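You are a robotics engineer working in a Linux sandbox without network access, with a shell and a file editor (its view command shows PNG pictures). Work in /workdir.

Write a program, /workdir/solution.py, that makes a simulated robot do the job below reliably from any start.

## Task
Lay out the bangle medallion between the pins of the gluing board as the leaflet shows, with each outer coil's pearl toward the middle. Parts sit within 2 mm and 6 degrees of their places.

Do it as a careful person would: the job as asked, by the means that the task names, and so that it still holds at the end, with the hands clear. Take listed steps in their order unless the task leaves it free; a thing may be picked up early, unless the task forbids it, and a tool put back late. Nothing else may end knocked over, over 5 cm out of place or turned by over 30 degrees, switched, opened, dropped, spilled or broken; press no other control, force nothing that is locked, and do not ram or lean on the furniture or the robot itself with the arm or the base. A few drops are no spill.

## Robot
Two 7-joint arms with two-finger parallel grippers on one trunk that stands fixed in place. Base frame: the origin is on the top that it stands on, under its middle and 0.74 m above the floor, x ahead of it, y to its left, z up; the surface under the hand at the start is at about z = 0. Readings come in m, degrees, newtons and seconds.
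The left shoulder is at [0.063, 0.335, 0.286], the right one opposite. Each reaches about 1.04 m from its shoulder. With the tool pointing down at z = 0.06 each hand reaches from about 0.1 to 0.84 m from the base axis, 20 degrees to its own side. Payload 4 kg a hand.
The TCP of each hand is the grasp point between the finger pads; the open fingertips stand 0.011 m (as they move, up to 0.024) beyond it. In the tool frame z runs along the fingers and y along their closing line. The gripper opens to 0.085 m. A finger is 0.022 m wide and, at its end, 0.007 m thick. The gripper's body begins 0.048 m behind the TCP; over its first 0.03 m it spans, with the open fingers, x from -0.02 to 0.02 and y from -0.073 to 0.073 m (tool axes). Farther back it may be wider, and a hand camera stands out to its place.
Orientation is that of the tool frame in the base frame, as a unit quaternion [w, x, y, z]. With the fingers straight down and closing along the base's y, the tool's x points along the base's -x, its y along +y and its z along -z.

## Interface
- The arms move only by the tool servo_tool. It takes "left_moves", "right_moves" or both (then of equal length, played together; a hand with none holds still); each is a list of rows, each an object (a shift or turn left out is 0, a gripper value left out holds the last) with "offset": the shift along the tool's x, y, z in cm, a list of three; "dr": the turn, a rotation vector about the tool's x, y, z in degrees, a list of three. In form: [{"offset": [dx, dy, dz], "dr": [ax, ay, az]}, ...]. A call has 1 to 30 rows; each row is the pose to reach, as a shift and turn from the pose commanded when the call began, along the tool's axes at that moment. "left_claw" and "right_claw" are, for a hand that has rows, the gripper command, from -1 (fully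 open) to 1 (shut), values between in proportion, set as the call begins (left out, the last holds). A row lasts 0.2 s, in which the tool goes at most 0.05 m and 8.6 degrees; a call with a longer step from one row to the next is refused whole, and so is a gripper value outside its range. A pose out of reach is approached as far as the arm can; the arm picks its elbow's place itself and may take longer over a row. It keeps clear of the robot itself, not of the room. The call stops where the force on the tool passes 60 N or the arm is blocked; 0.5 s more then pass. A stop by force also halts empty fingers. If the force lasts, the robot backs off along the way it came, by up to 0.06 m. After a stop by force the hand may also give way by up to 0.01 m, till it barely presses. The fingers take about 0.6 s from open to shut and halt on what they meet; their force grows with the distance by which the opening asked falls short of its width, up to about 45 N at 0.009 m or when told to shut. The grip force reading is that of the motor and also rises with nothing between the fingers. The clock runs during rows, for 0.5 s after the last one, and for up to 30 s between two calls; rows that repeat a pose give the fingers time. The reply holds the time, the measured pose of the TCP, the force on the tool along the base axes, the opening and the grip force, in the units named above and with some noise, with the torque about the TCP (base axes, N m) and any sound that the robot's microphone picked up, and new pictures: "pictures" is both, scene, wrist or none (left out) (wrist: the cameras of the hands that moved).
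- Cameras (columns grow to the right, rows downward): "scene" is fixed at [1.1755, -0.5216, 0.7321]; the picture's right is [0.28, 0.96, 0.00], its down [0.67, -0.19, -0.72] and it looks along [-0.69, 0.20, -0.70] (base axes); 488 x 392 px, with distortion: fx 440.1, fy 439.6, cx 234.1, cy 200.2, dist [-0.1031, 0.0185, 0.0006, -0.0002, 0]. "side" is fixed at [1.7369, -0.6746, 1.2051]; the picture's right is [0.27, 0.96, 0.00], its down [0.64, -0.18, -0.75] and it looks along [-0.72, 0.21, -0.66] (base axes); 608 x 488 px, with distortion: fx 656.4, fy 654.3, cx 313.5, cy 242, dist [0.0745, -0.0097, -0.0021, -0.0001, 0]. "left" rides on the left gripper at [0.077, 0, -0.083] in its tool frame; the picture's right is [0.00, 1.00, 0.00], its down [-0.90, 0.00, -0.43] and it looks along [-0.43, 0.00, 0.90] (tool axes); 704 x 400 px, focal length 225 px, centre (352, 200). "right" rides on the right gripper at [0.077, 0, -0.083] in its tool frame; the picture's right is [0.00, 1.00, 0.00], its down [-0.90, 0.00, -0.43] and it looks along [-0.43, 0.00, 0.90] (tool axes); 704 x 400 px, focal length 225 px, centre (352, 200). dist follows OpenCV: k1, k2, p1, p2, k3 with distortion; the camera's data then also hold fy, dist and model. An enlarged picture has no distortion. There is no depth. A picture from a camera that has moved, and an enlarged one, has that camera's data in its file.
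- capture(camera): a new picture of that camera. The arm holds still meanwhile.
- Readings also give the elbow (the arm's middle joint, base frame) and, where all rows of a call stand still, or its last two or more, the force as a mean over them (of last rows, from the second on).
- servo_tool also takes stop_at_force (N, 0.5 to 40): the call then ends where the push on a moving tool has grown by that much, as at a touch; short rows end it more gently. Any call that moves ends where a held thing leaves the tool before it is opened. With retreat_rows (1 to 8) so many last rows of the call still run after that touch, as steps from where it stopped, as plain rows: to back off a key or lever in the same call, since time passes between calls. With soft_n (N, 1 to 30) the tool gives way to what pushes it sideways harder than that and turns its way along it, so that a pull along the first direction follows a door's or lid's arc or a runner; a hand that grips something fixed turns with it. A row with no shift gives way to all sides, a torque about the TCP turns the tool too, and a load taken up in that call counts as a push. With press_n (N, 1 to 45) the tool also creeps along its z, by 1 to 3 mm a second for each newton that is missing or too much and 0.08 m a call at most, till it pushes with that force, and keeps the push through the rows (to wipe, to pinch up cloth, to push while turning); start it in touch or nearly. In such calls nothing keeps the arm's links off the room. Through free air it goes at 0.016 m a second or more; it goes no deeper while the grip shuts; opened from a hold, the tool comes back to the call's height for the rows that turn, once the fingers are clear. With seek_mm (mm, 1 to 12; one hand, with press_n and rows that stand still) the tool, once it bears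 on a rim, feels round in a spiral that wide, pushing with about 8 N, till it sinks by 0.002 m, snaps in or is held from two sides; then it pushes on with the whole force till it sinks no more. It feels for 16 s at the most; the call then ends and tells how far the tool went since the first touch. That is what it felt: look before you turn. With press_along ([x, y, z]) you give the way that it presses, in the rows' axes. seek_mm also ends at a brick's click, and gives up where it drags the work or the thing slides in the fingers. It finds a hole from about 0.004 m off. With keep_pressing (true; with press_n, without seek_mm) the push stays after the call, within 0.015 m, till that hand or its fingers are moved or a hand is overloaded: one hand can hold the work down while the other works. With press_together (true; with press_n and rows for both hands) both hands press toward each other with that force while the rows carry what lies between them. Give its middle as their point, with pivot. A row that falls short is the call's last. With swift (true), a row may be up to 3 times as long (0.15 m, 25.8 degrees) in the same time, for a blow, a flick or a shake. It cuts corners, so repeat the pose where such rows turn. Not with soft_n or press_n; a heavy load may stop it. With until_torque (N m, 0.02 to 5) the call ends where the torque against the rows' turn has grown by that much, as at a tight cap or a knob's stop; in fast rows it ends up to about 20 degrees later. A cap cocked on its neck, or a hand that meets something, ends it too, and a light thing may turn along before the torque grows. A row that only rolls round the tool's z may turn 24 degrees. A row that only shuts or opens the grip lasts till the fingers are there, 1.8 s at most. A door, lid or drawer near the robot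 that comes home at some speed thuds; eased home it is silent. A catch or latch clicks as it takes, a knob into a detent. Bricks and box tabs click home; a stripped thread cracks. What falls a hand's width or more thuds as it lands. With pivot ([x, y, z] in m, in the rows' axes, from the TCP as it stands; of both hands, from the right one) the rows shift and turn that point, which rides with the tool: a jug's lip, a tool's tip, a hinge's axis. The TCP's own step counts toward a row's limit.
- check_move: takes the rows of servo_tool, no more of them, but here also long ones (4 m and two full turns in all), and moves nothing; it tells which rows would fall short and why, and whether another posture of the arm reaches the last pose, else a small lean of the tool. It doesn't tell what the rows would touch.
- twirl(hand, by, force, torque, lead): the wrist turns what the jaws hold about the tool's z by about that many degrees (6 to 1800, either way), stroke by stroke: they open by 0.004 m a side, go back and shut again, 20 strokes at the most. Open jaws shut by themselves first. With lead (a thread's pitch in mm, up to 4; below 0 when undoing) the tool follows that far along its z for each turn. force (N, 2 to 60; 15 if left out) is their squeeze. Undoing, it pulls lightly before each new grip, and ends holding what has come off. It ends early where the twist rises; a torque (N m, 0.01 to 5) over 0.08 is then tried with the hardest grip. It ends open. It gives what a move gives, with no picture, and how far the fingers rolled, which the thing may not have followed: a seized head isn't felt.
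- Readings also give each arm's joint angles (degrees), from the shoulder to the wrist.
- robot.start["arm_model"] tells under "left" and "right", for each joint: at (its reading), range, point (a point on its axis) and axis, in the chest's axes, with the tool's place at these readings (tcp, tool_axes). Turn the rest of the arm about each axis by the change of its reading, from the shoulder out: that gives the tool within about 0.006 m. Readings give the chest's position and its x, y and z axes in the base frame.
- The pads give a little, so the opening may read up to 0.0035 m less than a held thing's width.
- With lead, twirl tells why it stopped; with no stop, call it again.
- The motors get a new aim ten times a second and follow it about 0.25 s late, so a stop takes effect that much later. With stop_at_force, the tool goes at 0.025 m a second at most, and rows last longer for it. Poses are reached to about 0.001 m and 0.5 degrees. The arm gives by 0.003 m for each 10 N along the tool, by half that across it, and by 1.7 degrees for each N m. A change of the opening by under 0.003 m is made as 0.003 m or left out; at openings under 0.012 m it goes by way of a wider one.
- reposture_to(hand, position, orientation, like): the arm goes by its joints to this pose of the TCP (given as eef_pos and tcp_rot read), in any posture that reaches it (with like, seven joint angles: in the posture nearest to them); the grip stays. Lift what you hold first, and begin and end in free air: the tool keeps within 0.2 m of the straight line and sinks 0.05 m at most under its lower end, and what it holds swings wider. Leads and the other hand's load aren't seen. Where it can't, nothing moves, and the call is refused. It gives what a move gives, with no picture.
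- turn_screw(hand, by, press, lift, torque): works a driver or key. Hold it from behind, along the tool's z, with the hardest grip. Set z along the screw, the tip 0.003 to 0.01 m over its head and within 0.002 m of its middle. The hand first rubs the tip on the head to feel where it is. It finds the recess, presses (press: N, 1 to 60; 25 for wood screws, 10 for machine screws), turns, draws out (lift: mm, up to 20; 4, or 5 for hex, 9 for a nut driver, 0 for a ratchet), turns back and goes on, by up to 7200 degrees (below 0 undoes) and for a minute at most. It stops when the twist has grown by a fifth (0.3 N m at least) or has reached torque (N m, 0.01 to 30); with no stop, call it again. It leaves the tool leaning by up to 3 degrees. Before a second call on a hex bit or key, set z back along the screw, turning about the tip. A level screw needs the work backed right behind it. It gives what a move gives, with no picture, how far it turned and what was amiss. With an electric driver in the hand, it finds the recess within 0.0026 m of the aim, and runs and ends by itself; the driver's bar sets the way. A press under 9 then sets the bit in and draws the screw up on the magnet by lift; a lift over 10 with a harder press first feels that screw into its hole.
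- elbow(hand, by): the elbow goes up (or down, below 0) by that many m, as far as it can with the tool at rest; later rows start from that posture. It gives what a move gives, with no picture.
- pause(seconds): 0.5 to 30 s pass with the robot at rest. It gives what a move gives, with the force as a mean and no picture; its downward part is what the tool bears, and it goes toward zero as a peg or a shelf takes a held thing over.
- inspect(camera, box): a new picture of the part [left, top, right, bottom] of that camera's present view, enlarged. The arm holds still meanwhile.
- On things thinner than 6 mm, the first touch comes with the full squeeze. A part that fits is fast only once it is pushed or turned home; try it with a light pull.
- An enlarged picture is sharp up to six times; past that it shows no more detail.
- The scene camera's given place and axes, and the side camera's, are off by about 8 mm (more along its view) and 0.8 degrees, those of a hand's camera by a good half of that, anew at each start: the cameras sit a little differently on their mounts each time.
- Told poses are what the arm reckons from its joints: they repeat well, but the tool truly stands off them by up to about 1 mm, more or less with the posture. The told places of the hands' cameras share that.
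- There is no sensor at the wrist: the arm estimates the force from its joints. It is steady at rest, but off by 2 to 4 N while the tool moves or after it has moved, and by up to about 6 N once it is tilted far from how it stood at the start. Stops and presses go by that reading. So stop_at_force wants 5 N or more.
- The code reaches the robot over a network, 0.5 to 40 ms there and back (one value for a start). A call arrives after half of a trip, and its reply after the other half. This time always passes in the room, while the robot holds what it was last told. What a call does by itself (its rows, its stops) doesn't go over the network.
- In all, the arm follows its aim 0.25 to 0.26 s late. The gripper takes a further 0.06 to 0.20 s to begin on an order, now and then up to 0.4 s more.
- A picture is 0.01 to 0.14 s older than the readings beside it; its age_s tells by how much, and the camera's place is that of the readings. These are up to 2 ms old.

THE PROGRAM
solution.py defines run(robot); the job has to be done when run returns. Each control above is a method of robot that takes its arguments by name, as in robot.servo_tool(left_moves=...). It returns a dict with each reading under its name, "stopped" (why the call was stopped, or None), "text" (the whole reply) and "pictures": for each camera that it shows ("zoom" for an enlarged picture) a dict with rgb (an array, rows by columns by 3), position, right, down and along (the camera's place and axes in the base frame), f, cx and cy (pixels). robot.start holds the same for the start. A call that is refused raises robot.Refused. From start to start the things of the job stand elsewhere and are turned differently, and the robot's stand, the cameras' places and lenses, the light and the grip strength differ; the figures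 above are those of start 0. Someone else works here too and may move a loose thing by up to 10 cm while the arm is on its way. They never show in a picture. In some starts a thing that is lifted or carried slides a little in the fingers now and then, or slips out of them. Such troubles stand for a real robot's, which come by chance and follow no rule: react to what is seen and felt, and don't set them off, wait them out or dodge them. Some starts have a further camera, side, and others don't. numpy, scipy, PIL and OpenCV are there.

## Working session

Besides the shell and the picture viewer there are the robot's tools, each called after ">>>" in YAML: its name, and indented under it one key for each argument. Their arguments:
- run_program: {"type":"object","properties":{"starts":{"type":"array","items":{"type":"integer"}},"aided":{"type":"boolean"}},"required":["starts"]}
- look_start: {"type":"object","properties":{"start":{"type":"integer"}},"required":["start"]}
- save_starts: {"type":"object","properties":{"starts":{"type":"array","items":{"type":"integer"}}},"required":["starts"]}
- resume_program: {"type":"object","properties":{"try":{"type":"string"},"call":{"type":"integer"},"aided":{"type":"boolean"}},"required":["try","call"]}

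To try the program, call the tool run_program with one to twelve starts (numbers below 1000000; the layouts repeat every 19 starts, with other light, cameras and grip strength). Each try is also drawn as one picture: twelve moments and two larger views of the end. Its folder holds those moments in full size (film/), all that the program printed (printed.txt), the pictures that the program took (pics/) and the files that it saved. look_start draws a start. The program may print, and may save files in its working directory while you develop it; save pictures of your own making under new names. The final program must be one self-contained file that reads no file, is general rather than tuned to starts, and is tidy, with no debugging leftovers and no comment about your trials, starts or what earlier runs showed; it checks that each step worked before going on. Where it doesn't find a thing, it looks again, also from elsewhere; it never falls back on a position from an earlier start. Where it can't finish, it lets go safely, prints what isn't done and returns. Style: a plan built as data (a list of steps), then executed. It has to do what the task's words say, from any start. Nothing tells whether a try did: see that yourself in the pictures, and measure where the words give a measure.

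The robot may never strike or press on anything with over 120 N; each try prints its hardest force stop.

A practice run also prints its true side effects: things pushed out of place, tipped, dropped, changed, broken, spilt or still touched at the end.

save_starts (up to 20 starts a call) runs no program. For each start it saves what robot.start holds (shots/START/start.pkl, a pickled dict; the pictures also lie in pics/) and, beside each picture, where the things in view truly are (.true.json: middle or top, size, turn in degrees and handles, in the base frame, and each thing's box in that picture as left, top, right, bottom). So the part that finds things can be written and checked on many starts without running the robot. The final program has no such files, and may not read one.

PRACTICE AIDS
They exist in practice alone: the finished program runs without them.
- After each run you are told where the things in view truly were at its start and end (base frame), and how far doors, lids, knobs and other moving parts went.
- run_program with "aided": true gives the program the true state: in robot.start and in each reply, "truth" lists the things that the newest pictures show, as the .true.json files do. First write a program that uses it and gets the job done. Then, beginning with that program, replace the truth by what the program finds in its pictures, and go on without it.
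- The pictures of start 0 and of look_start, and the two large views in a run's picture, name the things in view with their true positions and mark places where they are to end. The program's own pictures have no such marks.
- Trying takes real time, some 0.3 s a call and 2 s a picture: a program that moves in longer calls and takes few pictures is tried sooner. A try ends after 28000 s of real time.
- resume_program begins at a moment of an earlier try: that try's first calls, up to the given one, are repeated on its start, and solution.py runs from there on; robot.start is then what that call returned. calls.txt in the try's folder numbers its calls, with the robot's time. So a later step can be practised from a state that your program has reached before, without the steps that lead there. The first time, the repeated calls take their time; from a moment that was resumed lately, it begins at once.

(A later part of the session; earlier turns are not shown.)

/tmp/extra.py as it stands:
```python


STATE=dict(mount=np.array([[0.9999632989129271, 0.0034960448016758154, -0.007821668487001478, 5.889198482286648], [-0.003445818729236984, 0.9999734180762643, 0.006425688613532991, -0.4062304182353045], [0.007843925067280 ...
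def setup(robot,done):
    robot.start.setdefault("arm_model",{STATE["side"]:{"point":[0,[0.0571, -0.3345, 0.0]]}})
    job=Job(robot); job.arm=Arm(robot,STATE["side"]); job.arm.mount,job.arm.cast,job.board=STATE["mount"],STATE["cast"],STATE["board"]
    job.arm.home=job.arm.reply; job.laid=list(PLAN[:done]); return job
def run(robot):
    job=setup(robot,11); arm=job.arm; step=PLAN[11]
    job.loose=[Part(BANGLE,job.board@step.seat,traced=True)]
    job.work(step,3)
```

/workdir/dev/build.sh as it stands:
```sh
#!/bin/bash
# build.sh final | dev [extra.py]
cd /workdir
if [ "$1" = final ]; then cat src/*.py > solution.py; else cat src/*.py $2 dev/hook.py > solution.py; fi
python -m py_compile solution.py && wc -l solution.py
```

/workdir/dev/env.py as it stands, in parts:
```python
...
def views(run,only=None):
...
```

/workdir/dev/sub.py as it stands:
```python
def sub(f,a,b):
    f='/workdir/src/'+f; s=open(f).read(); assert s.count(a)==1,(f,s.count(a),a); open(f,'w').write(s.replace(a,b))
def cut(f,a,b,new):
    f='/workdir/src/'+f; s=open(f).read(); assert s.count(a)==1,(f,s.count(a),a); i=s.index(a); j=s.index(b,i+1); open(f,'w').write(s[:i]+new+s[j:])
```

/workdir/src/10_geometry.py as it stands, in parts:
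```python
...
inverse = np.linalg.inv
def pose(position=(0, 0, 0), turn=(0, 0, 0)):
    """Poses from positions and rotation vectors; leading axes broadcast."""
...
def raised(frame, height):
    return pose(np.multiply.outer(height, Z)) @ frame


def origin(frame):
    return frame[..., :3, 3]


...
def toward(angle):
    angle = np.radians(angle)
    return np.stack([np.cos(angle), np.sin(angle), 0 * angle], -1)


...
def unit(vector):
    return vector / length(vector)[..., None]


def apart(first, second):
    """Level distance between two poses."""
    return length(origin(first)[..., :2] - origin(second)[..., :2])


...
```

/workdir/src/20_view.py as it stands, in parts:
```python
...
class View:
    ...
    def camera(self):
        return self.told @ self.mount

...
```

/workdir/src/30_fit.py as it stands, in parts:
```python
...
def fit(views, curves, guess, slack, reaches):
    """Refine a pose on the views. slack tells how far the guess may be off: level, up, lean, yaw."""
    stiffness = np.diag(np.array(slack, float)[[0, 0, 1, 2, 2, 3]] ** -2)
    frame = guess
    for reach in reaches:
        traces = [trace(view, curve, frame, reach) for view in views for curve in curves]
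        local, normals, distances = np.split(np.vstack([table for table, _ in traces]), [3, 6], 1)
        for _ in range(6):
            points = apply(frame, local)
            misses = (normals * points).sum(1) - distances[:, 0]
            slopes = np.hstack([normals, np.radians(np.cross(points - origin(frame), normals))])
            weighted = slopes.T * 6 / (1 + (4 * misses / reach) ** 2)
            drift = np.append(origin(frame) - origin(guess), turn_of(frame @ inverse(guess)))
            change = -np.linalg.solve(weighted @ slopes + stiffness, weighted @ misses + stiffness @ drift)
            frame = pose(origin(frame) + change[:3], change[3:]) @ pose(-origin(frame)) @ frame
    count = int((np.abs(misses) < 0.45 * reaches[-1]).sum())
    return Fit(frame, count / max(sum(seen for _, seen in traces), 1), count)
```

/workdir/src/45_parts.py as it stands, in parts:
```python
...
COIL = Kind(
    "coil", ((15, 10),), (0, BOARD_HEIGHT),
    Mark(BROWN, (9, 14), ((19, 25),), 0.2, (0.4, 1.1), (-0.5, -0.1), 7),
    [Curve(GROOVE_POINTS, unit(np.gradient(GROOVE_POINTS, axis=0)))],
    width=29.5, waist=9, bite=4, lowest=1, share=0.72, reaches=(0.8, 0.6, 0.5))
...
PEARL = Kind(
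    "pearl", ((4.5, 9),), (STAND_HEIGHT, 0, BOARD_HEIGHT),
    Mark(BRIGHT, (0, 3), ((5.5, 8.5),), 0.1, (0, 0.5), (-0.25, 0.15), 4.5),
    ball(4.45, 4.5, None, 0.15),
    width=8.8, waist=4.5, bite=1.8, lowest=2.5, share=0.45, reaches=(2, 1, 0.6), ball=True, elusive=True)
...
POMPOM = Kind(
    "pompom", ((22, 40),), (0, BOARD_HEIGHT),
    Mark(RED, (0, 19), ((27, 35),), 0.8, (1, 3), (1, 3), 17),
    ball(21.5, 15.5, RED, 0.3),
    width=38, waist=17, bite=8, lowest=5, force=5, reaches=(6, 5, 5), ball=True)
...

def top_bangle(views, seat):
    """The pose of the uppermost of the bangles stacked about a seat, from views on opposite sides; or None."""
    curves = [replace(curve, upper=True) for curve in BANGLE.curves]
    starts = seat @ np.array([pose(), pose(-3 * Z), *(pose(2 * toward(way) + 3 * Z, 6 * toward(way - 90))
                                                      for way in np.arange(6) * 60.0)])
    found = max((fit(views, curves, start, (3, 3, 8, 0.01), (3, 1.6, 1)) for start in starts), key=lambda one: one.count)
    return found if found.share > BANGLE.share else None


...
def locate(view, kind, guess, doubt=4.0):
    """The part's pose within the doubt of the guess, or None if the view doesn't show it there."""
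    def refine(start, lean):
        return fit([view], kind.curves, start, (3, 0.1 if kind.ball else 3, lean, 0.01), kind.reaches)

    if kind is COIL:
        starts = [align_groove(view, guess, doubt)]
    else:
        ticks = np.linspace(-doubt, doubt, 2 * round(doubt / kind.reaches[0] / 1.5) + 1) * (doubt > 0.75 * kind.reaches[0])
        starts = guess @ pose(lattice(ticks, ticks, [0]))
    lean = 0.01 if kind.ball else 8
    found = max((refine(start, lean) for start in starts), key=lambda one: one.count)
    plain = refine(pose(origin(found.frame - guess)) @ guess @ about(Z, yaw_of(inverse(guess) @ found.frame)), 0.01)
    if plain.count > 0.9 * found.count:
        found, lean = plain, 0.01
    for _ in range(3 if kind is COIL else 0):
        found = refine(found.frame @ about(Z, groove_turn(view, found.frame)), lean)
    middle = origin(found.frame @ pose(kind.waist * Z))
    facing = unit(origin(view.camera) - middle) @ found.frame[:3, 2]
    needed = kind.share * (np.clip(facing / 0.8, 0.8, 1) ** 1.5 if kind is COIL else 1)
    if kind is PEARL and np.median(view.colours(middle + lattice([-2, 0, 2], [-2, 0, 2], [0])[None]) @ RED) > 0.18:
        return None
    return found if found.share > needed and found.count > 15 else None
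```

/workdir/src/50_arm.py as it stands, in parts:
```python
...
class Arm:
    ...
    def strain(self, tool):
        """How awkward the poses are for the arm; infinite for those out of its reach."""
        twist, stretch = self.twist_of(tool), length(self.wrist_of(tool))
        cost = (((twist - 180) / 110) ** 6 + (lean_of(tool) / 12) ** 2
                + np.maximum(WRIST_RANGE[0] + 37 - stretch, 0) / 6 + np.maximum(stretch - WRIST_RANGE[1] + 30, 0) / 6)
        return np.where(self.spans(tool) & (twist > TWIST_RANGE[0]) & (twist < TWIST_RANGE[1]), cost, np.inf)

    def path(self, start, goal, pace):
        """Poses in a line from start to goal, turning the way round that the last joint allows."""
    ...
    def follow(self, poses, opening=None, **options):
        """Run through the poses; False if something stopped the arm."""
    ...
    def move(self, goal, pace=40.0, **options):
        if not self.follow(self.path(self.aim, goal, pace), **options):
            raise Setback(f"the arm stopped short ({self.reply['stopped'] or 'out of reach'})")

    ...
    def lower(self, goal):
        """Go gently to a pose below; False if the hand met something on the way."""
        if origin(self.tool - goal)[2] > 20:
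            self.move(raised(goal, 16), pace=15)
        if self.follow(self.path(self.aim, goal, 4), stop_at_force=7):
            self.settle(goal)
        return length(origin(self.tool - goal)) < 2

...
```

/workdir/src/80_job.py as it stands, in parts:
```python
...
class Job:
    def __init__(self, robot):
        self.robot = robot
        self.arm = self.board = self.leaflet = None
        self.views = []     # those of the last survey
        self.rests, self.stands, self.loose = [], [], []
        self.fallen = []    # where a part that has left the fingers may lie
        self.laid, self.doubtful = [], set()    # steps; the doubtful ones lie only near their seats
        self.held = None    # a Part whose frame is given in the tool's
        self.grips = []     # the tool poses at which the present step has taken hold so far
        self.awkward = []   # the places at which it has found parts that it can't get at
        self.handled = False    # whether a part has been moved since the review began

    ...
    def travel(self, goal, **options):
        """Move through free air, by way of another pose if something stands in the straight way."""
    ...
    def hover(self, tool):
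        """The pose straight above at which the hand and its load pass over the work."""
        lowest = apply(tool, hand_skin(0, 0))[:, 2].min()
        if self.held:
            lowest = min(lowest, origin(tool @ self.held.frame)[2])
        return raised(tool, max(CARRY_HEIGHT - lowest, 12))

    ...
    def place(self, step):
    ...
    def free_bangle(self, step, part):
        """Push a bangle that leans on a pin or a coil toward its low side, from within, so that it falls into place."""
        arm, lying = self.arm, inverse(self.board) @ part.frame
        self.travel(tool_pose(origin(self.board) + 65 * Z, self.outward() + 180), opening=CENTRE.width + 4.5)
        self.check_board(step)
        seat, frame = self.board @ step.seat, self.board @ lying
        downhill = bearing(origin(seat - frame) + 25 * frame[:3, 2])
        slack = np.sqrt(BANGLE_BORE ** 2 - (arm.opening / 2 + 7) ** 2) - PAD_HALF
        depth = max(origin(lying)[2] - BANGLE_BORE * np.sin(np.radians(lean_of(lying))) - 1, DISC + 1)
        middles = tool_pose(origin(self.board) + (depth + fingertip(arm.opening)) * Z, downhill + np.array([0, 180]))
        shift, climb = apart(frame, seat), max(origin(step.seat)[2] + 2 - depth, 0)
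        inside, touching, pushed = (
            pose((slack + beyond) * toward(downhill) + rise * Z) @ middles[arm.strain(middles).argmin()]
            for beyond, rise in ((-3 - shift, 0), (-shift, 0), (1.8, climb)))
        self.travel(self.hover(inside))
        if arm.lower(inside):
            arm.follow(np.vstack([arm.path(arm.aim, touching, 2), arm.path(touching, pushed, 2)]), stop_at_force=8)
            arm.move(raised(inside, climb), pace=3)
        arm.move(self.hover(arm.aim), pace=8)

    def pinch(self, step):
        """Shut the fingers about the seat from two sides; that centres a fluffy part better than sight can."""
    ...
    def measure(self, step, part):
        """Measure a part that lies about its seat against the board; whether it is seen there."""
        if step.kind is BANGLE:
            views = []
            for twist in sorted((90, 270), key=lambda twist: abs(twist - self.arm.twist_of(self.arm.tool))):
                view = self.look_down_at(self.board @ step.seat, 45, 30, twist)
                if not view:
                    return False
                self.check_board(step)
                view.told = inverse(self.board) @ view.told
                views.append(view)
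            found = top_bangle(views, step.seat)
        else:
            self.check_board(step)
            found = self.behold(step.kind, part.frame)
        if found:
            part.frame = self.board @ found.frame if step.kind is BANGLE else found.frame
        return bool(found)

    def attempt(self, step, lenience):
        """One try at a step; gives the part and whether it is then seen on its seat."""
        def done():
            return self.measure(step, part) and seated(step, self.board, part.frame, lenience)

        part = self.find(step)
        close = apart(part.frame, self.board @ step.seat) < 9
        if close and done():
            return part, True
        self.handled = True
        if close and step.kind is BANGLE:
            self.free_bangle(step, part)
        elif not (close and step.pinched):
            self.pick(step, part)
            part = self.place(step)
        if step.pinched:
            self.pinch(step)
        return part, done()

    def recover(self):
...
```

```bash
cd /workdir/dev; cat > e.py <<'E'
from sub import *
sub('30_fit.py','''    """Refine a pose on the views. slack tells how far the guess may be off: level, up, lean, yaw."""
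    stiffness = np.diag(np.array(slack, float)[[0, 0, 1, 2, 2, 3]] ** -2)
''','''    """Refine a pose on the views. slack tells how far the guess may be off in its own axes: across, up, lean, yaw."""
    axes = np.kron(np.eye(2), guess[:3, :3])
    stiffness = axes * np.array(slack, float)[[0, 0, 1, 2, 2, 3]] ** -2 @ axes.T
''')
sub('45_parts.py','''    if kind is COIL:
        starts = [align_groove''','''    middle = kind.curves[0].points[0]
    sight = unit(origin(inverse(guess) @ view.camera) - middle)
    if kind.ball and sight[2] < 0.55:
        # From the side, a ball's outline tells its height rather than its distance: turn it to face the camera.
        swivel = pose(middle, np.degrees(np.arccos(sight[2])) * unit(np.cross(Z, sight))) @ pose(-middle)
        found = locate(view, kind, guess @ swivel, doubt)
        return found and replace(found, frame=found.frame @ inverse(swivel))
    if kind is COIL:
        starts = [align_groove''')
sub('45_parts.py','''def top_bangle(views, seat):''','''def top_bangle(views, seat, guess):''')
sub('45_parts.py','''    starts = seat @ np.array([pose(), pose(-3 * Z), *(pose(2 * toward(way) + 3 * Z, 6 * toward(way - 90))
                                                      for way in np.arange(6) * 60.0)])
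''','''    ways = np.arange(6) * 60.0
    starts = [guess, seat, raised(seat, -3), *(seat @ pose(2 * toward(ways) + 3 * Z, 6 * toward(ways - 90)))]
''')
sub('80_job.py','''            views = []
            for twist in sorted''','''            views, guess = [], inverse(self.board) @ part.frame
            for twist in sorted''')
sub('80_job.py','top_bangle(views, step.seat)','top_bangle(views, step.seat, guess)')
sub('80_job.py','''            self.pinch(step)
        return part, done()''','''            self.pinch(step)
        part.frame = self.board @ step.seat
        return part, done()''')
sub('80_job.py','''        shift, climb = apart(frame, seat), max(origin(step.seat)[2] + 2 - depth, 0)
        inside, touching, pushed = (
            pose((slack + beyond) * toward(downhill) + rise * Z) @ middles[arm.strain(middles).argmin()]
            for beyond, rise in ((-3 - shift, 0), (-shift, 0), (1.8, climb)))
        self.travel(self.hover(inside))
        if arm.lower(inside):
            arm.follow(np.vstack([arm.path(arm.aim, touching, 2), arm.path(touching, pushed, 2)]), stop_at_force=8)
            arm.move(raised(inside, climb), pace=3)
''','''        shift, climb = apart(frame, seat), max(origin(step.seat)[2] + 1 - depth, 0)
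        beyond, rise = np.transpose([(-3 - shift, 0), (-shift, 0), (-shift / 2, climb / 2), (0, climb), (2.3, climb)])
        push = (pose(np.outer(slack + beyond, toward(downhill)) + np.outer(rise, Z))
                @ middles[arm.strain(middles).argmin()])
        self.travel(self.hover(push[0]))
        if arm.lower(push[0]):
            arm.follow(push[1:], stop_at_force=8)
            arm.move(raised(push[0], climb), pace=3)
''')
sub('80_job.py','''        """Push a bangle that leans on a pin or a coil toward its low side, from within, so that it falls into place."""''',
'''        """Push a bangle that leans on a pin or a coil from within, up over those below it, so that it falls into place."""''')
E
python e.py; cat > t63.py <<'E'
from env import *
for run in ('021_start0','020_start2','021_start9','018_start0'):
  V=views(run,lambda n,e:e['fits'] and e['fits'][0]['kind'] in('pompom','pearl') and e['tag'] in('pick','check_hold','attempt'))
  for n,v in enumerate(V):
    if v is None: continue
    f=v.e['fits'][0]; K=POMPOM if f['kind']=='pompom' else PEARL
    T=[t for t in v.e['truth'] if t['name']==('tight pompom' if K is POMPOM else 'loose pearl')]
    if not T: continue
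    c=1000*np.array(T[0]['centre'])-K.waist*Z
    r=locate(v,K,f['guess'])
    sight=unit(origin(v.camera)-origin(f['guess'])-K.waist*Z)
    print(run,n,v.tag,K.name,'slant %.0f'%np.degrees(np.arccos(sight[2])),'guess',(origin(f['guess'])-c).round(1),'old',f['frame'] is not None and (origin(f['frame'])-c).round(1),'new',r and ((origin(r.frame)-c).round(1),round(r.share,2)))
E
python t63.py
```

```text
021_start0 115 pick pearl slant 31 guess [ 1.   0.6 -0.5] old [ 1.   0.2 -0.5] new (array([ 1. ,  0.2, -0.5]), 1.0)
021_start0 117 check_hold pearl slant 37 guess [ 0.6  0.4 -2.3] old [-1.2  0.6 -2.3] new (array([-1.2,  0.6, -2.3]), 0.71)
021_start0 118 check_hold pearl slant 38 guess [-0.7 -0.  -1.9] old [-0.  -0.1 -1.9] new (array([-0. , -0.1, -1.9]), 0.76)
021_start0 119 check_hold pearl slant 38 guess [ 0.1  0.2 -1.6] old [ 0.2  0.4 -1.6] new (array([ 0.2,  0.4, -1.6]), 0.83)
021_start0 121 attempt pearl slant 32 guess [-0.6  0.8 -0.6] old [ 0.4  0.  -0.6] new (array([ 0.4,  0. , -0.6]), 0.79)
021_start0 132 pick pompom slant 66 guess [ 0.2 -0.8  0.1] old [-0.5 -1.  -0.7] new (array([-0.1, -0.2, -0.6]), 0.97)
021_start0 134 check_hold pompom slant 83 guess [-0.6 -0.2 -1.1] old [-10.4  -9.2  -0.9] new (array([-0.6, -0.8, -0.6]), 0.76)
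021_start0 135 check_hold pompom slant 84 guess [ -8.9 -10.8  -1. ] old [ -9.9 -12.   -0.9] new (array([-9.5, -9.6, -0.9]), 0.71)
021_start0 136 check_hold pompom slant 84 guess [ -9.9 -11.8  -1.2] old [-10.6 -12.3  -1. ] new (array([-11. , -10. ,  -1.3]), 0.69)
021_start0 137 check_hold pompom slant 84 guess [-10.5 -12.8  -0.5] old [-11.2 -12.5  -0.3] new (array([-10.8, -11.9,  -0.3]), 0.74)
021_start0 138 check_hold pompom slant 84 guess [-11.4 -11.8  -0.3] old [-11.4 -12.3  -0.4] new (array([-11.5, -11.1,  -0.5]), 0.72)
021_start0 159 pick pompom slant 66 guess [ 0.1 -0.2 -0.1] old [ 0.1 -0.9 -0.7] new (array([ 0.7, -0.4, -0.5]), 0.96)
021_start0 161 check_hold pompom slant 83 guess [-0.9 -0.4  0.1] old [-10.6 -10.2   0.1] new (array([-0.8, -1.3,  0.5]), 0.79)
021_start0 162 check_hold pompom slant 84 guess [ -9.2 -12.   -1. ] old [ -9.9 -12.4  -0.9] new (array([ -9.8, -10.8,  -0.9]), 0.78)
021_start0 163 check_hold pompom slant 83 guess [ -9.3 -11.8  -0.3] old [ -9.4 -11.8  -0.1] new (array([ -9.9, -10.6,  -0.2]), 0.78)
021_start0 164 check_hold pompom slant 84 guess [ -9.9 -11.6   0.1] old [-10.1 -11.4   0.1] new (array([-10.5, -10.4,  -0. ]), 0.72)
021_start0 165 check_hold pompom slant 84 guess [-10.8 -11.5   0. ] old [-10.9 -11.8   0.1] new (array([-11.1, -10.7,  -0. ]), 0.75)
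021_start0 186 pick pompom slant 67 guess [ 0.2 -0.4  0.5] old [ 0.1 -0.5 -0.4] new (array([ 0.4, -0. , -0.4]), 0.97)
021_start0 188 check_hold pompom slant 84 guess [-0.6 -0.4 -0.8] old [-10.9 -12.5  -0.7] new (array([-0.6, -0.9, -0.5]), 0.76)
021_start0 189 check_hold pompom slant 85 guess [-10.5 -12.3  -0.8] old [-10.6 -13.1  -0.5] new (array([-10.1, -12.2,  -0.4]), 0.72)
021_start0 190 check_hold pompom slant 85 guess [-10.4 -14.   -0.3] old [-11.2 -14.3  -0.4] new (array([-10.5, -13.6,  -0.4]), 0.76)
021_start0 191 check_hold pompom slant 85 guess [-11.4 -14.4  -0.1] old [-11.8 -14.9   0.1] new (array([-11.1, -14.4,   0.2]), 0.76)
021_start0 192 check_hold pompom slant 85 guess [-11.9 -14.   -0.3] old [-11.9 -14.2  -0.3] new (array([-11.5, -14.2,  -0.2]), 0.74)
021_start0 213 pick pompom slant 4 guess [ 1.2 -1.4  1.6] old [ 0.5 -0.2  1.7] new (array([ 0.5, -0.2,  1.7]), 0.99)
021_start0 215 check_hold pompom slant 4 guess [1.3 1.2 2.6] old [0.5 0.8 2.5] new (array([0.5, 0.8, 2.5]), 0.85)
021_start0 216 check_hold pompom slant 4 guess [0.2 0.  1.6] old [-0.   0.1  1.5] new (array([-0. ,  0.1,  1.5]), 0.88)
021_start0 217 check_hold pompom slant 4 guess [-0.2  0.5  1.8] old [-0.   0.4  1.6] new (array([-0. ,  0.4,  1.6]), 0.88)
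021_start0 218 check_hold pompom slant 4 guess [0.2 0.6 1.9] old [0.  0.7 1.8] new (array([0. , 0.7, 1.8]), 0.89)
021_start0 219 check_hold pompom slant 4 guess [-0.2  0.7  1.6] old [-0.2  0.6  1.5] new (array([-0.2,  0.6,  1.5]), 0.89)
021_start0 230 pick pompom slant 67 guess [ 1.4 -0.4  2.6] old [2.2 2.5 1.3] new (array([ 1.1,  1.2, -0.3]), 0.96)
021_start0 231 pick pompom slant 63 guess [2.2 2.5 0.7] old [ 0.9  1.4 -0.1] new (array([2.2, 2.4, 0.4]), 0.97)
021_start0 233 check_hold pompom slant 80 guess [1.6 1.3 0.7] old [-7.  -6.8 -0.7] new (array([1.5, 0.8, 0.3]), 0.86)
021_start0 234 check_hold pompom slant 80 guess [-7.6 -7.  -1.1] old [-9.7 -9.  -1.8] new (array([-6.9, -7.5, -1.4]), 0.86)
021_start0 235 check_hold pompom slant 80 guess [-9.5 -9.4 -1.5] old [-10.5 -10.1  -1.6] new (array([-8.8, -9.8, -1.4]), 0.82)
021_start0 236 check_hold pompom slant 80 guess [-10.6 -10.1  -1.3] old [-10.7 -10.1  -1.5] new (array([ -9.8, -10.5,  -1.6]), 0.75)
021_start0 237 check_hold pompom slant 80 guess [-10.1 -10.   -1.7] old [-10.7 -10.4  -1.6] new (array([ -9.3, -10.5,  -1.4]), 0.74)
021_start0 248 pick pompom slant 3 guess [-0.  -0.2 -1.4] old [ 0.3  0.4 -1.2] new (array([ 0.3,  0.4, -1.2]), 0.94)
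021_start0 250 check_hold pompom slant 4 guess [ 0.1 -0.8  0. ] old [-0.2 -0.8 -0.1] new (array([-0.2, -0.8, -0.1]), 0.94)
021_start0 251 check_hold pompom slant 5 guess [-0.1 -0.3 -0.2] old [-0.4 -0.1 -0.3] new (array([-0.4, -0.1, -0.3]), 0.92)
021_start0 255 attempt pompom slant 34 guess [ 0.7  0.3 -0.5] old [ 1.5  0.4 -0.4] new (array([ 1.5,  0.4, -0.4]), 0.93)
020_start2 112 pick pearl slant 30 guess [-1.   1.1 -0.5] old [-1.5  0.8 -0.5] new (array([-1.5,  0.8, -0.5]), 0.99)
020_start2 114 check_hold pearl slant 37 guess [-0.2  1.1 -0.5] old [-0.7  1.7 -0.5] new (array([-0.7,  1.7, -0.5]), 0.65)
020_start2 115 check_hold pearl slant 38 guess [-1.5  1.  -0.7] old [-1.2  1.2 -0.7] new (array([-1.2,  1.2, -0.7]), 0.58)
020_start2 117 attempt pearl slant 32 guess [-1.4  1.3  0.2] old [-0.4  1.   0.2] new (array([-0.4,  1. ,  0.2]), 0.88)
020_start2 126 pick pompom slant 26 guess [0.4 1.6 0.2] old [-0.2  1.   0.3] new (array([-0.2,  1. ,  0.3]), 0.97)
020_start2 128 check_hold pompom slant 35 guess [ 0.5  1.1 -0.4] old [-0.2  2.1 -0.3] new (array([-0.2,  2.1, -0.3]), 0.92)
020_start2 129 check_hold pompom slant 36 guess [-0.8  1.7 -0.4] old [-1.   0.9 -0.3] new (array([-0.9,  1. , -0.3]), 0.9)
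020_start2 131 attempt pompom slant 30 guess [-0.7  0.2  0.6] old [0.4 0.6 0.6] new (array([0.4, 0.6, 0.6]), 0.94)
021_start9 114 pick pearl slant 29 guess [-0.1 -0.3 -0.5] old [ 0.1 -0.1 -0.5] new (array([ 0.1, -0.1, -0.5]), 1.0)
021_start9 116 check_hold pearl slant 36 guess [ 0.7 -0.1 -0.2] old [ 0.5 -0.1 -0.2] new (array([ 0.5, -0.1, -0.2]), 0.64)
021_start9 117 check_hold pearl slant 36 guess [ 0.6 -0.8 -0.1] old [ 0.6 -0.8 -0.1] new (array([ 0.6, -0.7, -0.1]), 0.78)
021_start9 119 attempt pearl slant 30 guess [ 0.5 -0.9 -0.2] old [ 0.4 -0.8 -0.2] new (array([ 0.4, -0.8, -0.2]), 0.93)
021_start9 128 pick pompom slant 29 guess [ 0.6 -0.  -0. ] old [ 0.9  0.1 -0. ] new (array([ 0.9,  0.1, -0. ]), 0.96)
021_start9 130 check_hold pompom slant 39 guess [0.8 0.1 0.5] old [0.8 0.  0.3] new (array([0.8, 0. , 0.3]), 0.96)
021_start9 131 check_hold pompom slant 38 guess [ 1.2  0.  -0.5] old [ 1.   0.1 -0.7] new (array([ 1. ,  0.1, -0.7]), 0.94)
021_start9 135 attempt pompom slant 32 guess [-0.  -0.3  0.6] old [1.1 0.3 0.5] new (array([1.1, 0.3, 0.5]), 0.94)
018_start0 121 pick pearl slant 31 guess [ 0.   0.9 -0.5] old [-0.2  0.3 -0.5] new (array([-0.2,  0.3, -0.5]), 1.0)
018_start0 123 check_hold pearl slant 38 guess [ 0.3 -0.6 -0.4] old [-0.8 -0.  -0.4] new (array([-0.8, -0. , -0.4]), 0.65)
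018_start0 124 check_hold pearl slant 38 guess [-0.6 -0.2 -0.3] old [-0.1  0.1 -0.3] new (array([-0.2,  0. , -0.3]), 0.72)
018_start0 126 attempt pearl slant 32 guess [-0.6  0.8 -0.3] old [-0.8  0.1 -0.3] new (array([-0.8,  0.1, -0.3]), 0.68)
018_start0 135 pick pompom slant 1 guess [-1.  -0.6  0. ] old [-1.5  0.4  0.2] new (array([-1.5,  0.4,  0.2]), 0.99)
018_start0 137 check_hold pompom slant 1 guess [-0.3  0.3 -0.6] old [-1.3  0.8 -0.6] new (array([-1.3,  0.8, -0.6]), 0.9)
018_start0 138 check_hold pompom slant 1 guess [-1.2  0.6 -0.5] old [-0.9  0.4 -0.5] new (array([-0.9,  0.4, -0.5]), 0.9)
018_start0 140 attempt pompom slant 1 guess [-1.7 -0.2 -0.5] old [-1.4 -0.2 -0.3] new (array([-1.4, -0.2, -0.3]), 0.97)
```

```bash
cd /workdir; dev/build.sh dev; df -h . | tail -1; du -sh runs
```

```text
1553 solution.py
/dev/vda        252G  6.7G   75G   9% /
4.3G	runs
```

>>> run_program:
  starts: [0,22,41,43,46,56,48,52]
  aided: true

```text
start 0: the program ran to its end; ended at 591 s after 552 calls; force stops 0; side effects: none; picture: runs/029_start0/film.png
truly, at the start (base frame, m): pink centre piece middle [0.549, -0.249, 0.006], turned -138.0 degrees; pearl coil middle [0.688, -0.446, 0.005], turned -61.0 degrees; pearl coil middle [0.734, -0.522, 0.005], turned 164.0 degrees; pearl coil middle [0.627, -0.505, 0.005], turned -112.0 degrees; pearl coil middle [0.675, -0.569, 0.005], turned -42.0 degrees; pearl coil middle [0.57, -0.546, 0.005], turned 76.0 degrees; pearl coil middle [0.6, -0.595, 0.005], turned -76.0 degrees; pearl coil middle [0.532, -0.61, 0.005], turned 139.0 degrees; pearl coil middle [0.667, -0.643, 0.005], turned 58.0 degrees; thin bangle middle [0.416, -0.162, 0.018], turned 138.0 degrees; thin bangle middle [0.35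, -0.234, 0.018], turned 138.0 degrees; thin bangle middle [0.284, -0.306, 0.018], turned 138.0 degrees; loose pearl middle [0.464, -0.319, 0.017], turned 162.0 degrees; hanging ring middle [0.372, -0.367, 0.004], turned 129.0 degrees; tight pompom middle [0.156, -0.417, 0.017], turned -93.0 degrees; medallion leaflet middle [0.32, -0.633, 0.133], turned 134.0 degrees
truly, at the end (base frame, m): pink centre piece middle [0.497, -0.451, 0.024], turned -165.0 degrees; pearl coil middle [0.546, -0.451, 0.023], turned -1.0 degrees; pearl coil middle [0.462, -0.416, 0.023], turned 134.0 degrees; pearl coil middle [0.531, -0.486, 0.023], turned -42.0 degrees; pearl coil middle [0.497, -0.402, 0.023], turned 93.0 degrees; pearl coil middle [0.461, -0.486, 0.023], turned -137.0 degrees; pearl coil middle [0.531, -0.416, 0.023], turned 47.0 degrees; pearl coil middle [0.496, -0.501, 0.023], turned -90.0 degrees; pearl coil middle [0.447, -0.451, 0.023], turned 180.0 degrees; thin bangle middle [0.497, -0.45, 0.027], turned 100.0 degrees; thin bangle middle [0.497, -0.45, 0.024], turned 100.0 degrees; thin bangle middle [0.497, -0.451, 0.021], turned 107.0 degrees; loose pearl middle [0.497, -0.452, 0.024], turned 147.0 degrees; hanging ring middle [0.434, -0.515, 0.022], turned 106.0 degrees; tight pompom middle [0.557, -0.391, 0.035], turned -29.0 degrees; gluing board middle [0.496, -0.451, 0.016], turned 135.0 degrees
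centre piece: the fingers closed on nothing.
coil 4: the arm stopped short (stopped in row 3 (right hand): the held thing left the tool; the commanded pose is now the measured one).
coil 6: it doesn't lie on its seat yet.
bangle 2: it doesn't lie on its seat yet.
pompom: it doesn't lie on its seat yet.
The medallion is laid out.
real 397 s, 205 pictures

start 22: the program ran to its end; ended at 504 s after 518 calls; force stops 0; side effects: none; picture: runs/029_start22/film.png
truly, at the start (base frame, m): pink centre piece middle [0.46, -0.265, 0.006], turned 142.0 degrees; pearl coil middle [0.683, -0.399, 0.005], turned -58.0 degrees; pearl coil middle [0.717, -0.478, 0.005], turned -163.0 degrees; pearl coil middle [0.608, -0.501, 0.005], turned -153.0 degrees; pearl coil middle [0.652, -0.467, 0.005], turned -60.0 degrees; pearl coil middle [0.571, -0.574, 0.005], turned 91.0 degrees; pearl coil middle [0.683, -0.597, 0.005], turned -111.0 degrees; pearl coil middle [0.528, -0.621, 0.005], turned 153.0 degrees; pearl coil middle [0.658, -0.653, 0.005], turned 32.0 degrees; thin bangle middle [0.384, -0.176, 0.018], turned 135.0 degrees; thin bangle middle [0.315, -0.245, 0.018], turned 135.0 degrees; thin bangle middle [0.246, -0.315, 0.018], turned 135.0 degrees; loose pearl middle [0.414, -0.347, 0.017], turned 132.0 degrees; hanging ring middle [0.341, -0.418, 0.004], turned 139.0 degrees; tight pompom middle [0.581, -0.293, 0.017], turned -172.0 degrees; medallion leaflet middle [0.291, -0.598, 0.133], turned 133.0 degrees
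truly, at the end (base frame, m): pink centre piece middle [0.497, -0.451, 0.024], turned 119.0 degrees; pearl coil middle [0.546, -0.451, 0.023], turned 2.0 degrees; pearl coil middle [0.532, -0.416, 0.023], turned 44.0 degrees; pearl coil middle [0.496, -0.5, 0.023], turned -90.0 degrees; pearl coil middle [0.532, -0.486, 0.023], turned -44.0 degrees; pearl coil middle [0.462, -0.485, 0.023], turned -136.0 degrees; pearl coil middle [0.462, -0.416, 0.023], turned 138.0 degrees; pearl coil middle [0.497, -0.402, 0.023], turned 88.0 degrees; pearl coil middle [0.447, -0.451, 0.023], turned -180.0 degrees; thin bangle middle [0.497, -0.451, 0.027], turned 98.0 degrees; thin bangle middle [0.498, -0.452, 0.021], turned 98.0 degrees; thin bangle middle [0.497, -0.451, 0.024], turned 127.0 degrees; loose pearl middle [0.497, -0.452, 0.024], turned 116.0 degrees; hanging ring middle [0.434, -0.514, 0.022], turned 138.0 degrees; tight pompom middle [0.557, -0.391, 0.035], turned -180.0 degrees; gluing board middle [0.497, -0.451, 0.016], turned 135.0 degrees
coil 7: it doesn't lie on its seat yet.
bangle 1: it doesn't lie on its seat yet.
The medallion is laid out.
real 344 s, 184 pictures

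start 41: the program ran to its end; ended at 551 s after 565 calls; force stops 0; side effects: none; picture: runs/029_start41/film.png
truly, at the start (base frame, m): pink centre piece middle [0.46, -0.265, 0.006], turned 142.0 degrees; pearl coil middle [0.683, -0.399, 0.005], turned -59.0 degrees; pearl coil middle [0.717, -0.478, 0.005], turned -163.0 degrees; pearl coil middle [0.608, -0.502, 0.005], turned -153.0 degrees; pearl coil middle [0.651, -0.467, 0.005], turned -60.0 degrees; pearl coil middle [0.571, -0.575, 0.005], turned 91.0 degrees; pearl coil middle [0.683, -0.597, 0.005], turned -111.0 degrees; pearl coil middle [0.528, -0.621, 0.005], turned 153.0 degrees; pearl coil middle [0.658, -0.654, 0.005], turned 32.0 degrees; thin bangle middle [0.384, -0.176, 0.018], turned 135.0 degrees; thin bangle middle [0.315, -0.246, 0.018], turned 135.0 degrees; thin bangle middle [0.246, -0.315, 0.018], turned 135.0 degrees; loose pearl middle [0.413, -0.347, 0.017], turned 132.0 degrees; hanging ring middle [0.341, -0.418, 0.004], turned 139.0 degrees; tight pompom middle [0.581, -0.293, 0.017], turned -172.0 degrees; gluing board middle [0.496, -0.451, 0.016], turned 135.0 degrees
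truly, at the end (base frame, m): pink centre piece middle [0.496, -0.451, 0.024], turned 119.0 degrees; pearl coil middle [0.545, -0.451, 0.023], turned -2.0 degrees; pearl coil middle [0.531, -0.417, 0.023], turned 45.0 degrees; pearl coil middle [0.496, -0.5, 0.023], turned -91.0 degrees; pearl coil middle [0.532, -0.487, 0.023], turned -47.0 degrees; pearl coil middle [0.462, -0.485, 0.023], turned -136.0 degrees; pearl coil middle [0.462, -0.416, 0.023], turned 135.0 degrees; pearl coil middle [0.496, -0.402, 0.023], turned 91.0 degrees; pearl coil middle [0.447, -0.451, 0.023], turned 180.0 degrees; thin bangle middle [0.496, -0.45, 0.027], turned 97.0 degrees; thin bangle middle [0.497, -0.451, 0.021], turned 100.0 degrees; thin bangle middle [0.497, -0.451, 0.024], turned 91.0 degrees; loose pearl middle [0.497, -0.452, 0.024], turned 124.0 degrees; hanging ring middle [0.434, -0.514, 0.022], turned 153.0 degrees; tight pompom middle [0.557, -0.391, 0.035], turned 180.0 degrees; gluing board middle [0.496, -0.451, 0.016], turned 135.0 degrees
coil 2: it doesn't lie on its seat yet.
coil 6: it doesn't lie on its seat yet.
coil 7: it doesn't lie on its seat yet.
bangle 1: it doesn't lie on its seat yet.
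The medallion is laid out.
real 372 s, 207 pictures

start 43: the program ran to its end; ended at 495 s after 516 calls; force stops 0; side effects: none; picture: runs/029_start43/film.png
truly, at the start (base frame, m): pink centre piece middle [0.302, 0.409, 0.006], turned -66.0 degrees; pearl coil middle [0.509, 0.624, 0.005], turned 48.0 degrees; pearl coil middle [0.589, 0.66, 0.005], turned -70.0 degrees; pearl coil middle [0.537, 0.574, 0.005], turned -34.0 degrees; pearl coil middle [0.622, 0.613, 0.005], turned 44.0 degrees; pearl coil middle [0.605, 0.519, 0.005], turned 162.0 degrees; pearl coil middle [0.744, 0.447, 0.005], turned -34.0 degrees; pearl coil middle [0.663, 0.323, 0.005], turned -156.0 degrees; pearl coil middle [0.709, 0.505, 0.005], turned 130.0 degrees; thin bangle middle [0.287, 0.283, 0.018], turned -132.0 degrees; thin bangle middle [0.359, 0.217, 0.018], turned -132.0 degrees; thin bangle middle [0.431, 0.151, 0.018], turned -132.0 degrees; loose pearl middle [0.432, 0.317, 0.017], turned -129.0 degrees; hanging ring middle [0.439, 0.595, 0.004], turned -53.0 degrees; tight pompom middle [0.537, 0.211, 0.017], turned -80.0 degrees; bangle rest middle [0.359, 0.217, 0.008], turned -132.0 degrees
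truly, at the end (base frame, m): pink centre piece middle [0.522, 0.426, 0.024], turned -72.0 degrees; pearl coil middle [0.522, 0.474, 0.023], turned 91.0 degrees; pearl coil middle [0.523, 0.377, 0.023], turned -90.0 degrees; pearl coil middle [0.557, 0.46, 0.023], turned 46.0 degrees; pearl coil middle [0.488, 0.461, 0.023], turned 135.0 degrees; pearl coil middle [0.571, 0.426, 0.023], turned 1.0 degrees; pearl coil middle [0.488, 0.392, 0.024], turned -135.0 degrees; pearl coil middle [0.556, 0.391, 0.023], turned -47.0 degrees; pearl coil middle [0.474, 0.426, 0.024], turned -180.0 degrees; thin bangle middle [0.523, 0.426, 0.024], turned -102.0 degrees; thin bangle middle [0.523, 0.426, 0.021], turned -102.0 degrees; thin bangle middle [0.522, 0.426, 0.027], turned -96.0 degrees; loose pearl middle [0.522, 0.426, 0.024], turned -114.0 degrees; hanging ring middle [0.585, 0.363, 0.022], turned -59.0 degrees; tight pompom middle [0.461, 0.486, 0.035], turned -44.0 degrees; gluing board middle [0.522, 0.426, 0.016], turned -135.0 degrees
coil 5: it doesn't lie on its seat yet.
coil 6: it doesn't lie on its seat yet.
coil 8: it doesn't lie on its seat yet.
The medallion is laid out.
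real 348 s, 189 pictures

start 46: the program ran to its end; ended at 555 s after 541 calls; force stops 0; side effects: none; picture: runs/029_start46/film.png
truly, at the start (base frame, m): pink centre piece middle [0.268, 0.479, 0.006], turned -44.0 degrees; pearl coil middle [0.509, 0.628, 0.005], turned 32.0 degrees; pearl coil middle [0.631, 0.688, 0.005], turned -110.0 degrees; pearl coil middle [0.544, 0.562, 0.005], turned -41.0 degrees; pearl coil middle [0.58, 0.602, 0.005], turned 79.0 degrees; pearl coil middle [0.591, 0.526, 0.005], turned 164.0 degrees; pearl coil middle [0.674, 0.616, 0.005], turned 13.0 degrees; pearl coil middle [0.692, 0.46, 0.005], turned -135.0 degrees; pearl coil middle [0.662, 0.532, 0.005], turned 133.0 degrees; thin bangle middle [0.257, 0.343, 0.018], turned -137.0 degrees; thin bangle middle [0.324, 0.271, 0.018], turned -137.0 degrees; thin bangle middle [0.391, 0.2, 0.018], turned -137.0 degrees; loose pearl middle [0.415, 0.348, 0.017], turned -127.0 degrees; hanging ring middle [0.377, 0.608, 0.004], turned 164.0 degrees; tight pompom middle [0.46, 0.278, 0.017], turned 56.0 degrees; gluing board middle [0.487, 0.461, 0.016], turned -135.0 degrees
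truly, at the end (base frame, m): pink centre piece middle [0.486, 0.461, 0.024], turned -58.0 degrees; pearl coil middle [0.487, 0.51, 0.024], turned 87.0 degrees; pearl coil middle [0.486, 0.412, 0.023], turned -91.0 degrees; pearl coil middle [0.536, 0.46, 0.023], turned 0.0 degrees; pearl coil middle [0.521, 0.495, 0.023], turned 44.0 degrees; pearl coil middle [0.521, 0.426, 0.023], turned -46.0 degrees; pearl coil middle [0.452, 0.426, 0.023], turned -137.0 degrees; pearl coil middle [0.437, 0.461, 0.023], turned 179.0 degrees; pearl coil middle [0.451, 0.496, 0.023], turned 134.0 degrees; thin bangle middle [0.486, 0.46, 0.024], turned -121.0 degrees; thin bangle middle [0.487, 0.46, 0.021], turned -105.0 degrees; thin bangle middle [0.486, 0.461, 0.027], turned -99.0 degrees; loose pearl middle [0.487, 0.462, 0.024], turned -112.0 degrees; hanging ring middle [0.549, 0.399, 0.022], turned 149.0 degrees; tight pompom middle [0.427, 0.523, 0.035], turned 96.0 degrees; gluing board middle [0.487, 0.461, 0.016], turned -135.0 degrees
coil 1: it doesn't lie on its seat yet.
coil 1: it doesn't lie on its seat yet.
bangle 1: it doesn't lie on its seat yet.
The medallion is laid out.
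real 357 s, 190 pictures

start 56: the program ran to its end; ended at 601 s after 609 calls; force stops 0; side effects: none; picture: runs/029_start56/film.png
truly, at the start (base frame, m): pink centre piece middle [0.306, 0.448, 0.006], turned -119.0 degrees; pearl coil middle [0.404, 0.621, 0.005], turned 23.0 degrees; pearl coil middle [0.532, 0.678, 0.005], turned -133.0 degrees; pearl coil middle [0.536, 0.587, 0.005], turned -40.0 degrees; pearl coil middle [0.601, 0.669, 0.005], turned 47.0 degrees; pearl coil middle [0.501, 0.627, 0.005], turned -165.0 degrees; pearl coil middle [0.6, 0.557, 0.005], turned -16.0 degrees; pearl coil middle [0.668, 0.484, 0.005], turned -135.0 degrees; pearl coil middle [0.672, 0.566, 0.005], turned 97.0 degrees; thin bangle middle [0.237, 0.339, 0.018], turned -134.0 degrees; thin bangle middle [0.307, 0.271, 0.018], turned -134.0 degrees; thin bangle middle [0.377, 0.202, 0.018], turned -134.0 degrees; loose pearl middle [0.323, 0.351, 0.017], turned -162.0 degrees; hanging ring middle [0.39, 0.379, 0.004], turned -51.0 degrees; tight pompom middle [0.461, 0.247, 0.017], turned -20.0 degrees; gluing board middle [0.487, 0.461, 0.016], turned -135.0 degrees
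truly, at the end (base frame, m): pink centre piece middle [0.486, 0.462, 0.024], turned -104.0 degrees; pearl coil middle [0.487, 0.51, 0.023], turned 88.0 degrees; pearl coil middle [0.452, 0.496, 0.023], turned 134.0 degrees; pearl coil middle [0.536, 0.46, 0.023], turned 0.0 degrees; pearl coil middle [0.486, 0.413, 0.023], turned -92.0 degrees; pearl coil middle [0.522, 0.496, 0.023], turned 47.0 degrees; pearl coil middle [0.521, 0.426, 0.023], turned -44.0 degrees; pearl coil middle [0.437, 0.462, 0.023], turned 180.0 degrees; pearl coil middle [0.451, 0.427, 0.023], turned -137.0 degrees; thin bangle middle [0.485, 0.461, 0.024], turned -96.0 degrees; thin bangle middle [0.486, 0.461, 0.021], turned -102.0 degrees; thin bangle middle [0.487, 0.461, 0.027], turned -97.0 degrees; loose pearl middle [0.488, 0.462, 0.024], turned -147.0 degrees; hanging ring middle [0.549, 0.398, 0.022], turned -29.0 degrees; tight pompom middle [0.426, 0.523, 0.035], turned 79.0 degrees; gluing board middle [0.487, 0.461, 0.016], turned -135.0 degrees
coil 1: it doesn't lie on its seat yet.
coil 7: it doesn't lie on its seat yet.
bangle 1: it doesn't lie on its seat yet.
bangle 2: it doesn't lie on its seat yet.
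pompom: the arm stopped short (stopped in row 4 (left hand): the held thing left the tool; the commanded pose is now the measured one).
The medallion is laid out.
real 379 s, 207 pictures

start 48: the program ran to its end; ended at 547 s after 525 calls; force stops 0; side effects: none; picture: runs/029_start48/film.png
truly, at the start (base frame, m): pink centre piece middle [0.558, -0.229, 0.006], turned -35.0 degrees; pearl coil middle [0.692, -0.42, 0.005], turned -40.0 degrees; pearl coil middle [0.729, -0.579, 0.005], turned -172.0 degrees; pearl coil middle [0.659, -0.467, 0.005], turned -168.0 degrees; pearl coil middle [0.623, -0.519, 0.005], turned -18.0 degrees; pearl coil middle [0.556, -0.554, 0.005], turned 67.0 degrees; pearl coil middle [0.609, -0.603, 0.005], turned -81.0 degrees; pearl coil middle [0.527, -0.612, 0.005], turned 138.0 degrees; pearl coil middle [0.563, -0.663, 0.005], turned -21.0 degrees; thin bangle middle [0.419, -0.197, 0.018], turned 136.0 degrees; thin bangle middle [0.351, -0.268, 0.018], turned 136.0 degrees; thin bangle middle [0.283, -0.338, 0.018], turned 136.0 degrees; loose pearl middle [0.45, -0.282, 0.017], turned 114.0 degrees; hanging ring middle [0.233, -0.26, 0.004], turned 72.0 degrees; tight pompom middle [0.332, -0.439, 0.017], turned 86.0 degrees; gluing board middle [0.497, -0.451, 0.016], turned 135.0 degrees
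truly, at the end (base frame, m): pink centre piece middle [0.497, -0.451, 0.024], turned -56.0 degrees; pearl coil middle [0.531, -0.416, 0.023], turned 47.0 degrees; pearl coil middle [0.447, -0.451, 0.023], turned 180.0 degrees; pearl coil middle [0.546, -0.451, 0.023], turned 1.0 degrees; pearl coil middle [0.531, -0.486, 0.023], turned -45.0 degrees; pearl coil middle [0.462, -0.486, 0.023], turned -135.0 degrees; pearl coil middle [0.497, -0.402, 0.023], turned 92.0 degrees; pearl coil middle [0.497, -0.5, 0.023], turned -90.0 degrees; pearl coil middle [0.462, -0.416, 0.023], turned 135.0 degrees; thin bangle middle [0.497, -0.452, 0.027], turned 99.0 degrees; thin bangle middle [0.498, -0.451, 0.021], turned 105.0 degrees; thin bangle middle [0.498, -0.451, 0.024], turned 127.0 degrees; loose pearl middle [0.496, -0.452, 0.024], turned 91.0 degrees; hanging ring middle [0.433, -0.513, 0.022], turned 42.0 degrees; tight pompom middle [0.557, -0.39, 0.035], turned 102.0 degrees; gluing board middle [0.496, -0.451, 0.016], turned 135.0 degrees
centre piece: it doesn't lie on its seat yet.
bangle 2: it doesn't lie on its seat yet.
The medallion is laid out.
real 368 s, 188 pictures

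start 52: the program ran to its end; ended at 1712 s after 830 calls; force stops 0; side effects: none; picture: runs/029_start52/film.png
truly, at the start (base frame, m): pink centre piece middle [0.478, -0.255, 0.006], turned -59.0 degrees; pearl coil middle [0.705, -0.439, 0.005], turned -35.0 degrees; pearl coil middle [0.685, -0.622, 0.005], turned -158.0 degrees; pearl coil middle [0.618, -0.527, 0.005], turned -145.0 degrees; pearl coil middle [0.705, -0.516, 0.005], turned -29.0 degrees; pearl coil middle [0.565, -0.551, 0.005], turned 79.0 degrees; pearl coil middle [0.637, -0.586, 0.005], turned -84.0 degrees; pearl coil middle [0.488, -0.649, 0.005], turned 121.0 degrees; pearl coil middle [0.418, -0.624, 0.005], turned 21.0 degrees; thin bangle middle [0.342, -0.233, 0.018], turned 139.0 degrees; thin bangle middle [0.277, -0.307, 0.018], turned 139.0 degrees; thin bangle middle [0.213, -0.38, 0.018], turned 139.0 degrees; loose pearl middle [0.445, -0.339, 0.017], turned 135.0 degrees; hanging ring middle [0.369, -0.362, 0.004], turned 43.0 degrees; tight pompom middle [0.325, -0.53, 0.017], turned 144.0 degrees; medallion leaflet middle [0.272, -0.701, 0.133], turned 134.0 degrees
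truly, at the end (base frame, m): pink centre piece middle [0.497, -0.452, 0.024], turned -82.0 degrees; pearl coil middle [0.546, -0.452, 0.023], turned 2.0 degrees; pearl coil middle [0.462, -0.417, 0.023], turned 135.0 degrees; pearl coil middle [0.496, -0.501, 0.023], turned -90.0 degrees; pearl coil middle [0.531, -0.418, 0.023], turned 46.0 degrees; pearl coil middle [0.461, -0.487, 0.023], turned -135.0 degrees; pearl coil middle [0.53, -0.487, 0.023], turned -46.0 degrees; pearl coil middle [0.466, -0.464, 0.03], turned 137.0 degrees; pearl coil middle [0.497, -0.404, 0.023], turned 89.0 degrees; thin bangle middle [0.342, -0.233, 0.018], turned 139.0 degrees; thin bangle middle [0.277, -0.307, 0.018], turned 139.0 degrees; thin bangle middle [0.213, -0.38, 0.018], turned 139.0 degrees; loose pearl middle [0.445, -0.339, 0.017], turned 135.0 degrees; hanging ring middle [0.369, -0.362, 0.004], turned 43.0 degrees; tight pompom middle [0.325, -0.53, 0.017], turned 144.0 degrees; gluing board middle [0.496, -0.452, 0.016], turned 135.0 degrees
coil 4: it doesn't lie on its seat yet.
coil 5: it doesn't lie on its seat yet.
coil 6: it doesn't lie on its seat yet.
coil 7: the arm stopped short (stopped in row 10 (right hand): the held thing left the tool; the commanded pose is now the measured one).
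coil 8: no loose coil is in sight.
coil 8: no loose coil is in sight.
coil 8: no loose coil is in sight.
coil 8: no loose coil is in sight.
coil 8: no loose coil is in sight.
coil 8: no loose coil is in sight.
coil 8: no loose coil is in sight.
coil 8: no loose coil is in sight.
coil 8: no loose coil is in sight.
coil 8: no loose coil is in sight.
Stopping: the coil 8 can't be laid.
Not done, or not seen to be: coil 8, bangle 1, bangle 2, bangle 3, pearl, hanging ring, pompom.
real 1466 s, 364 pictures
```

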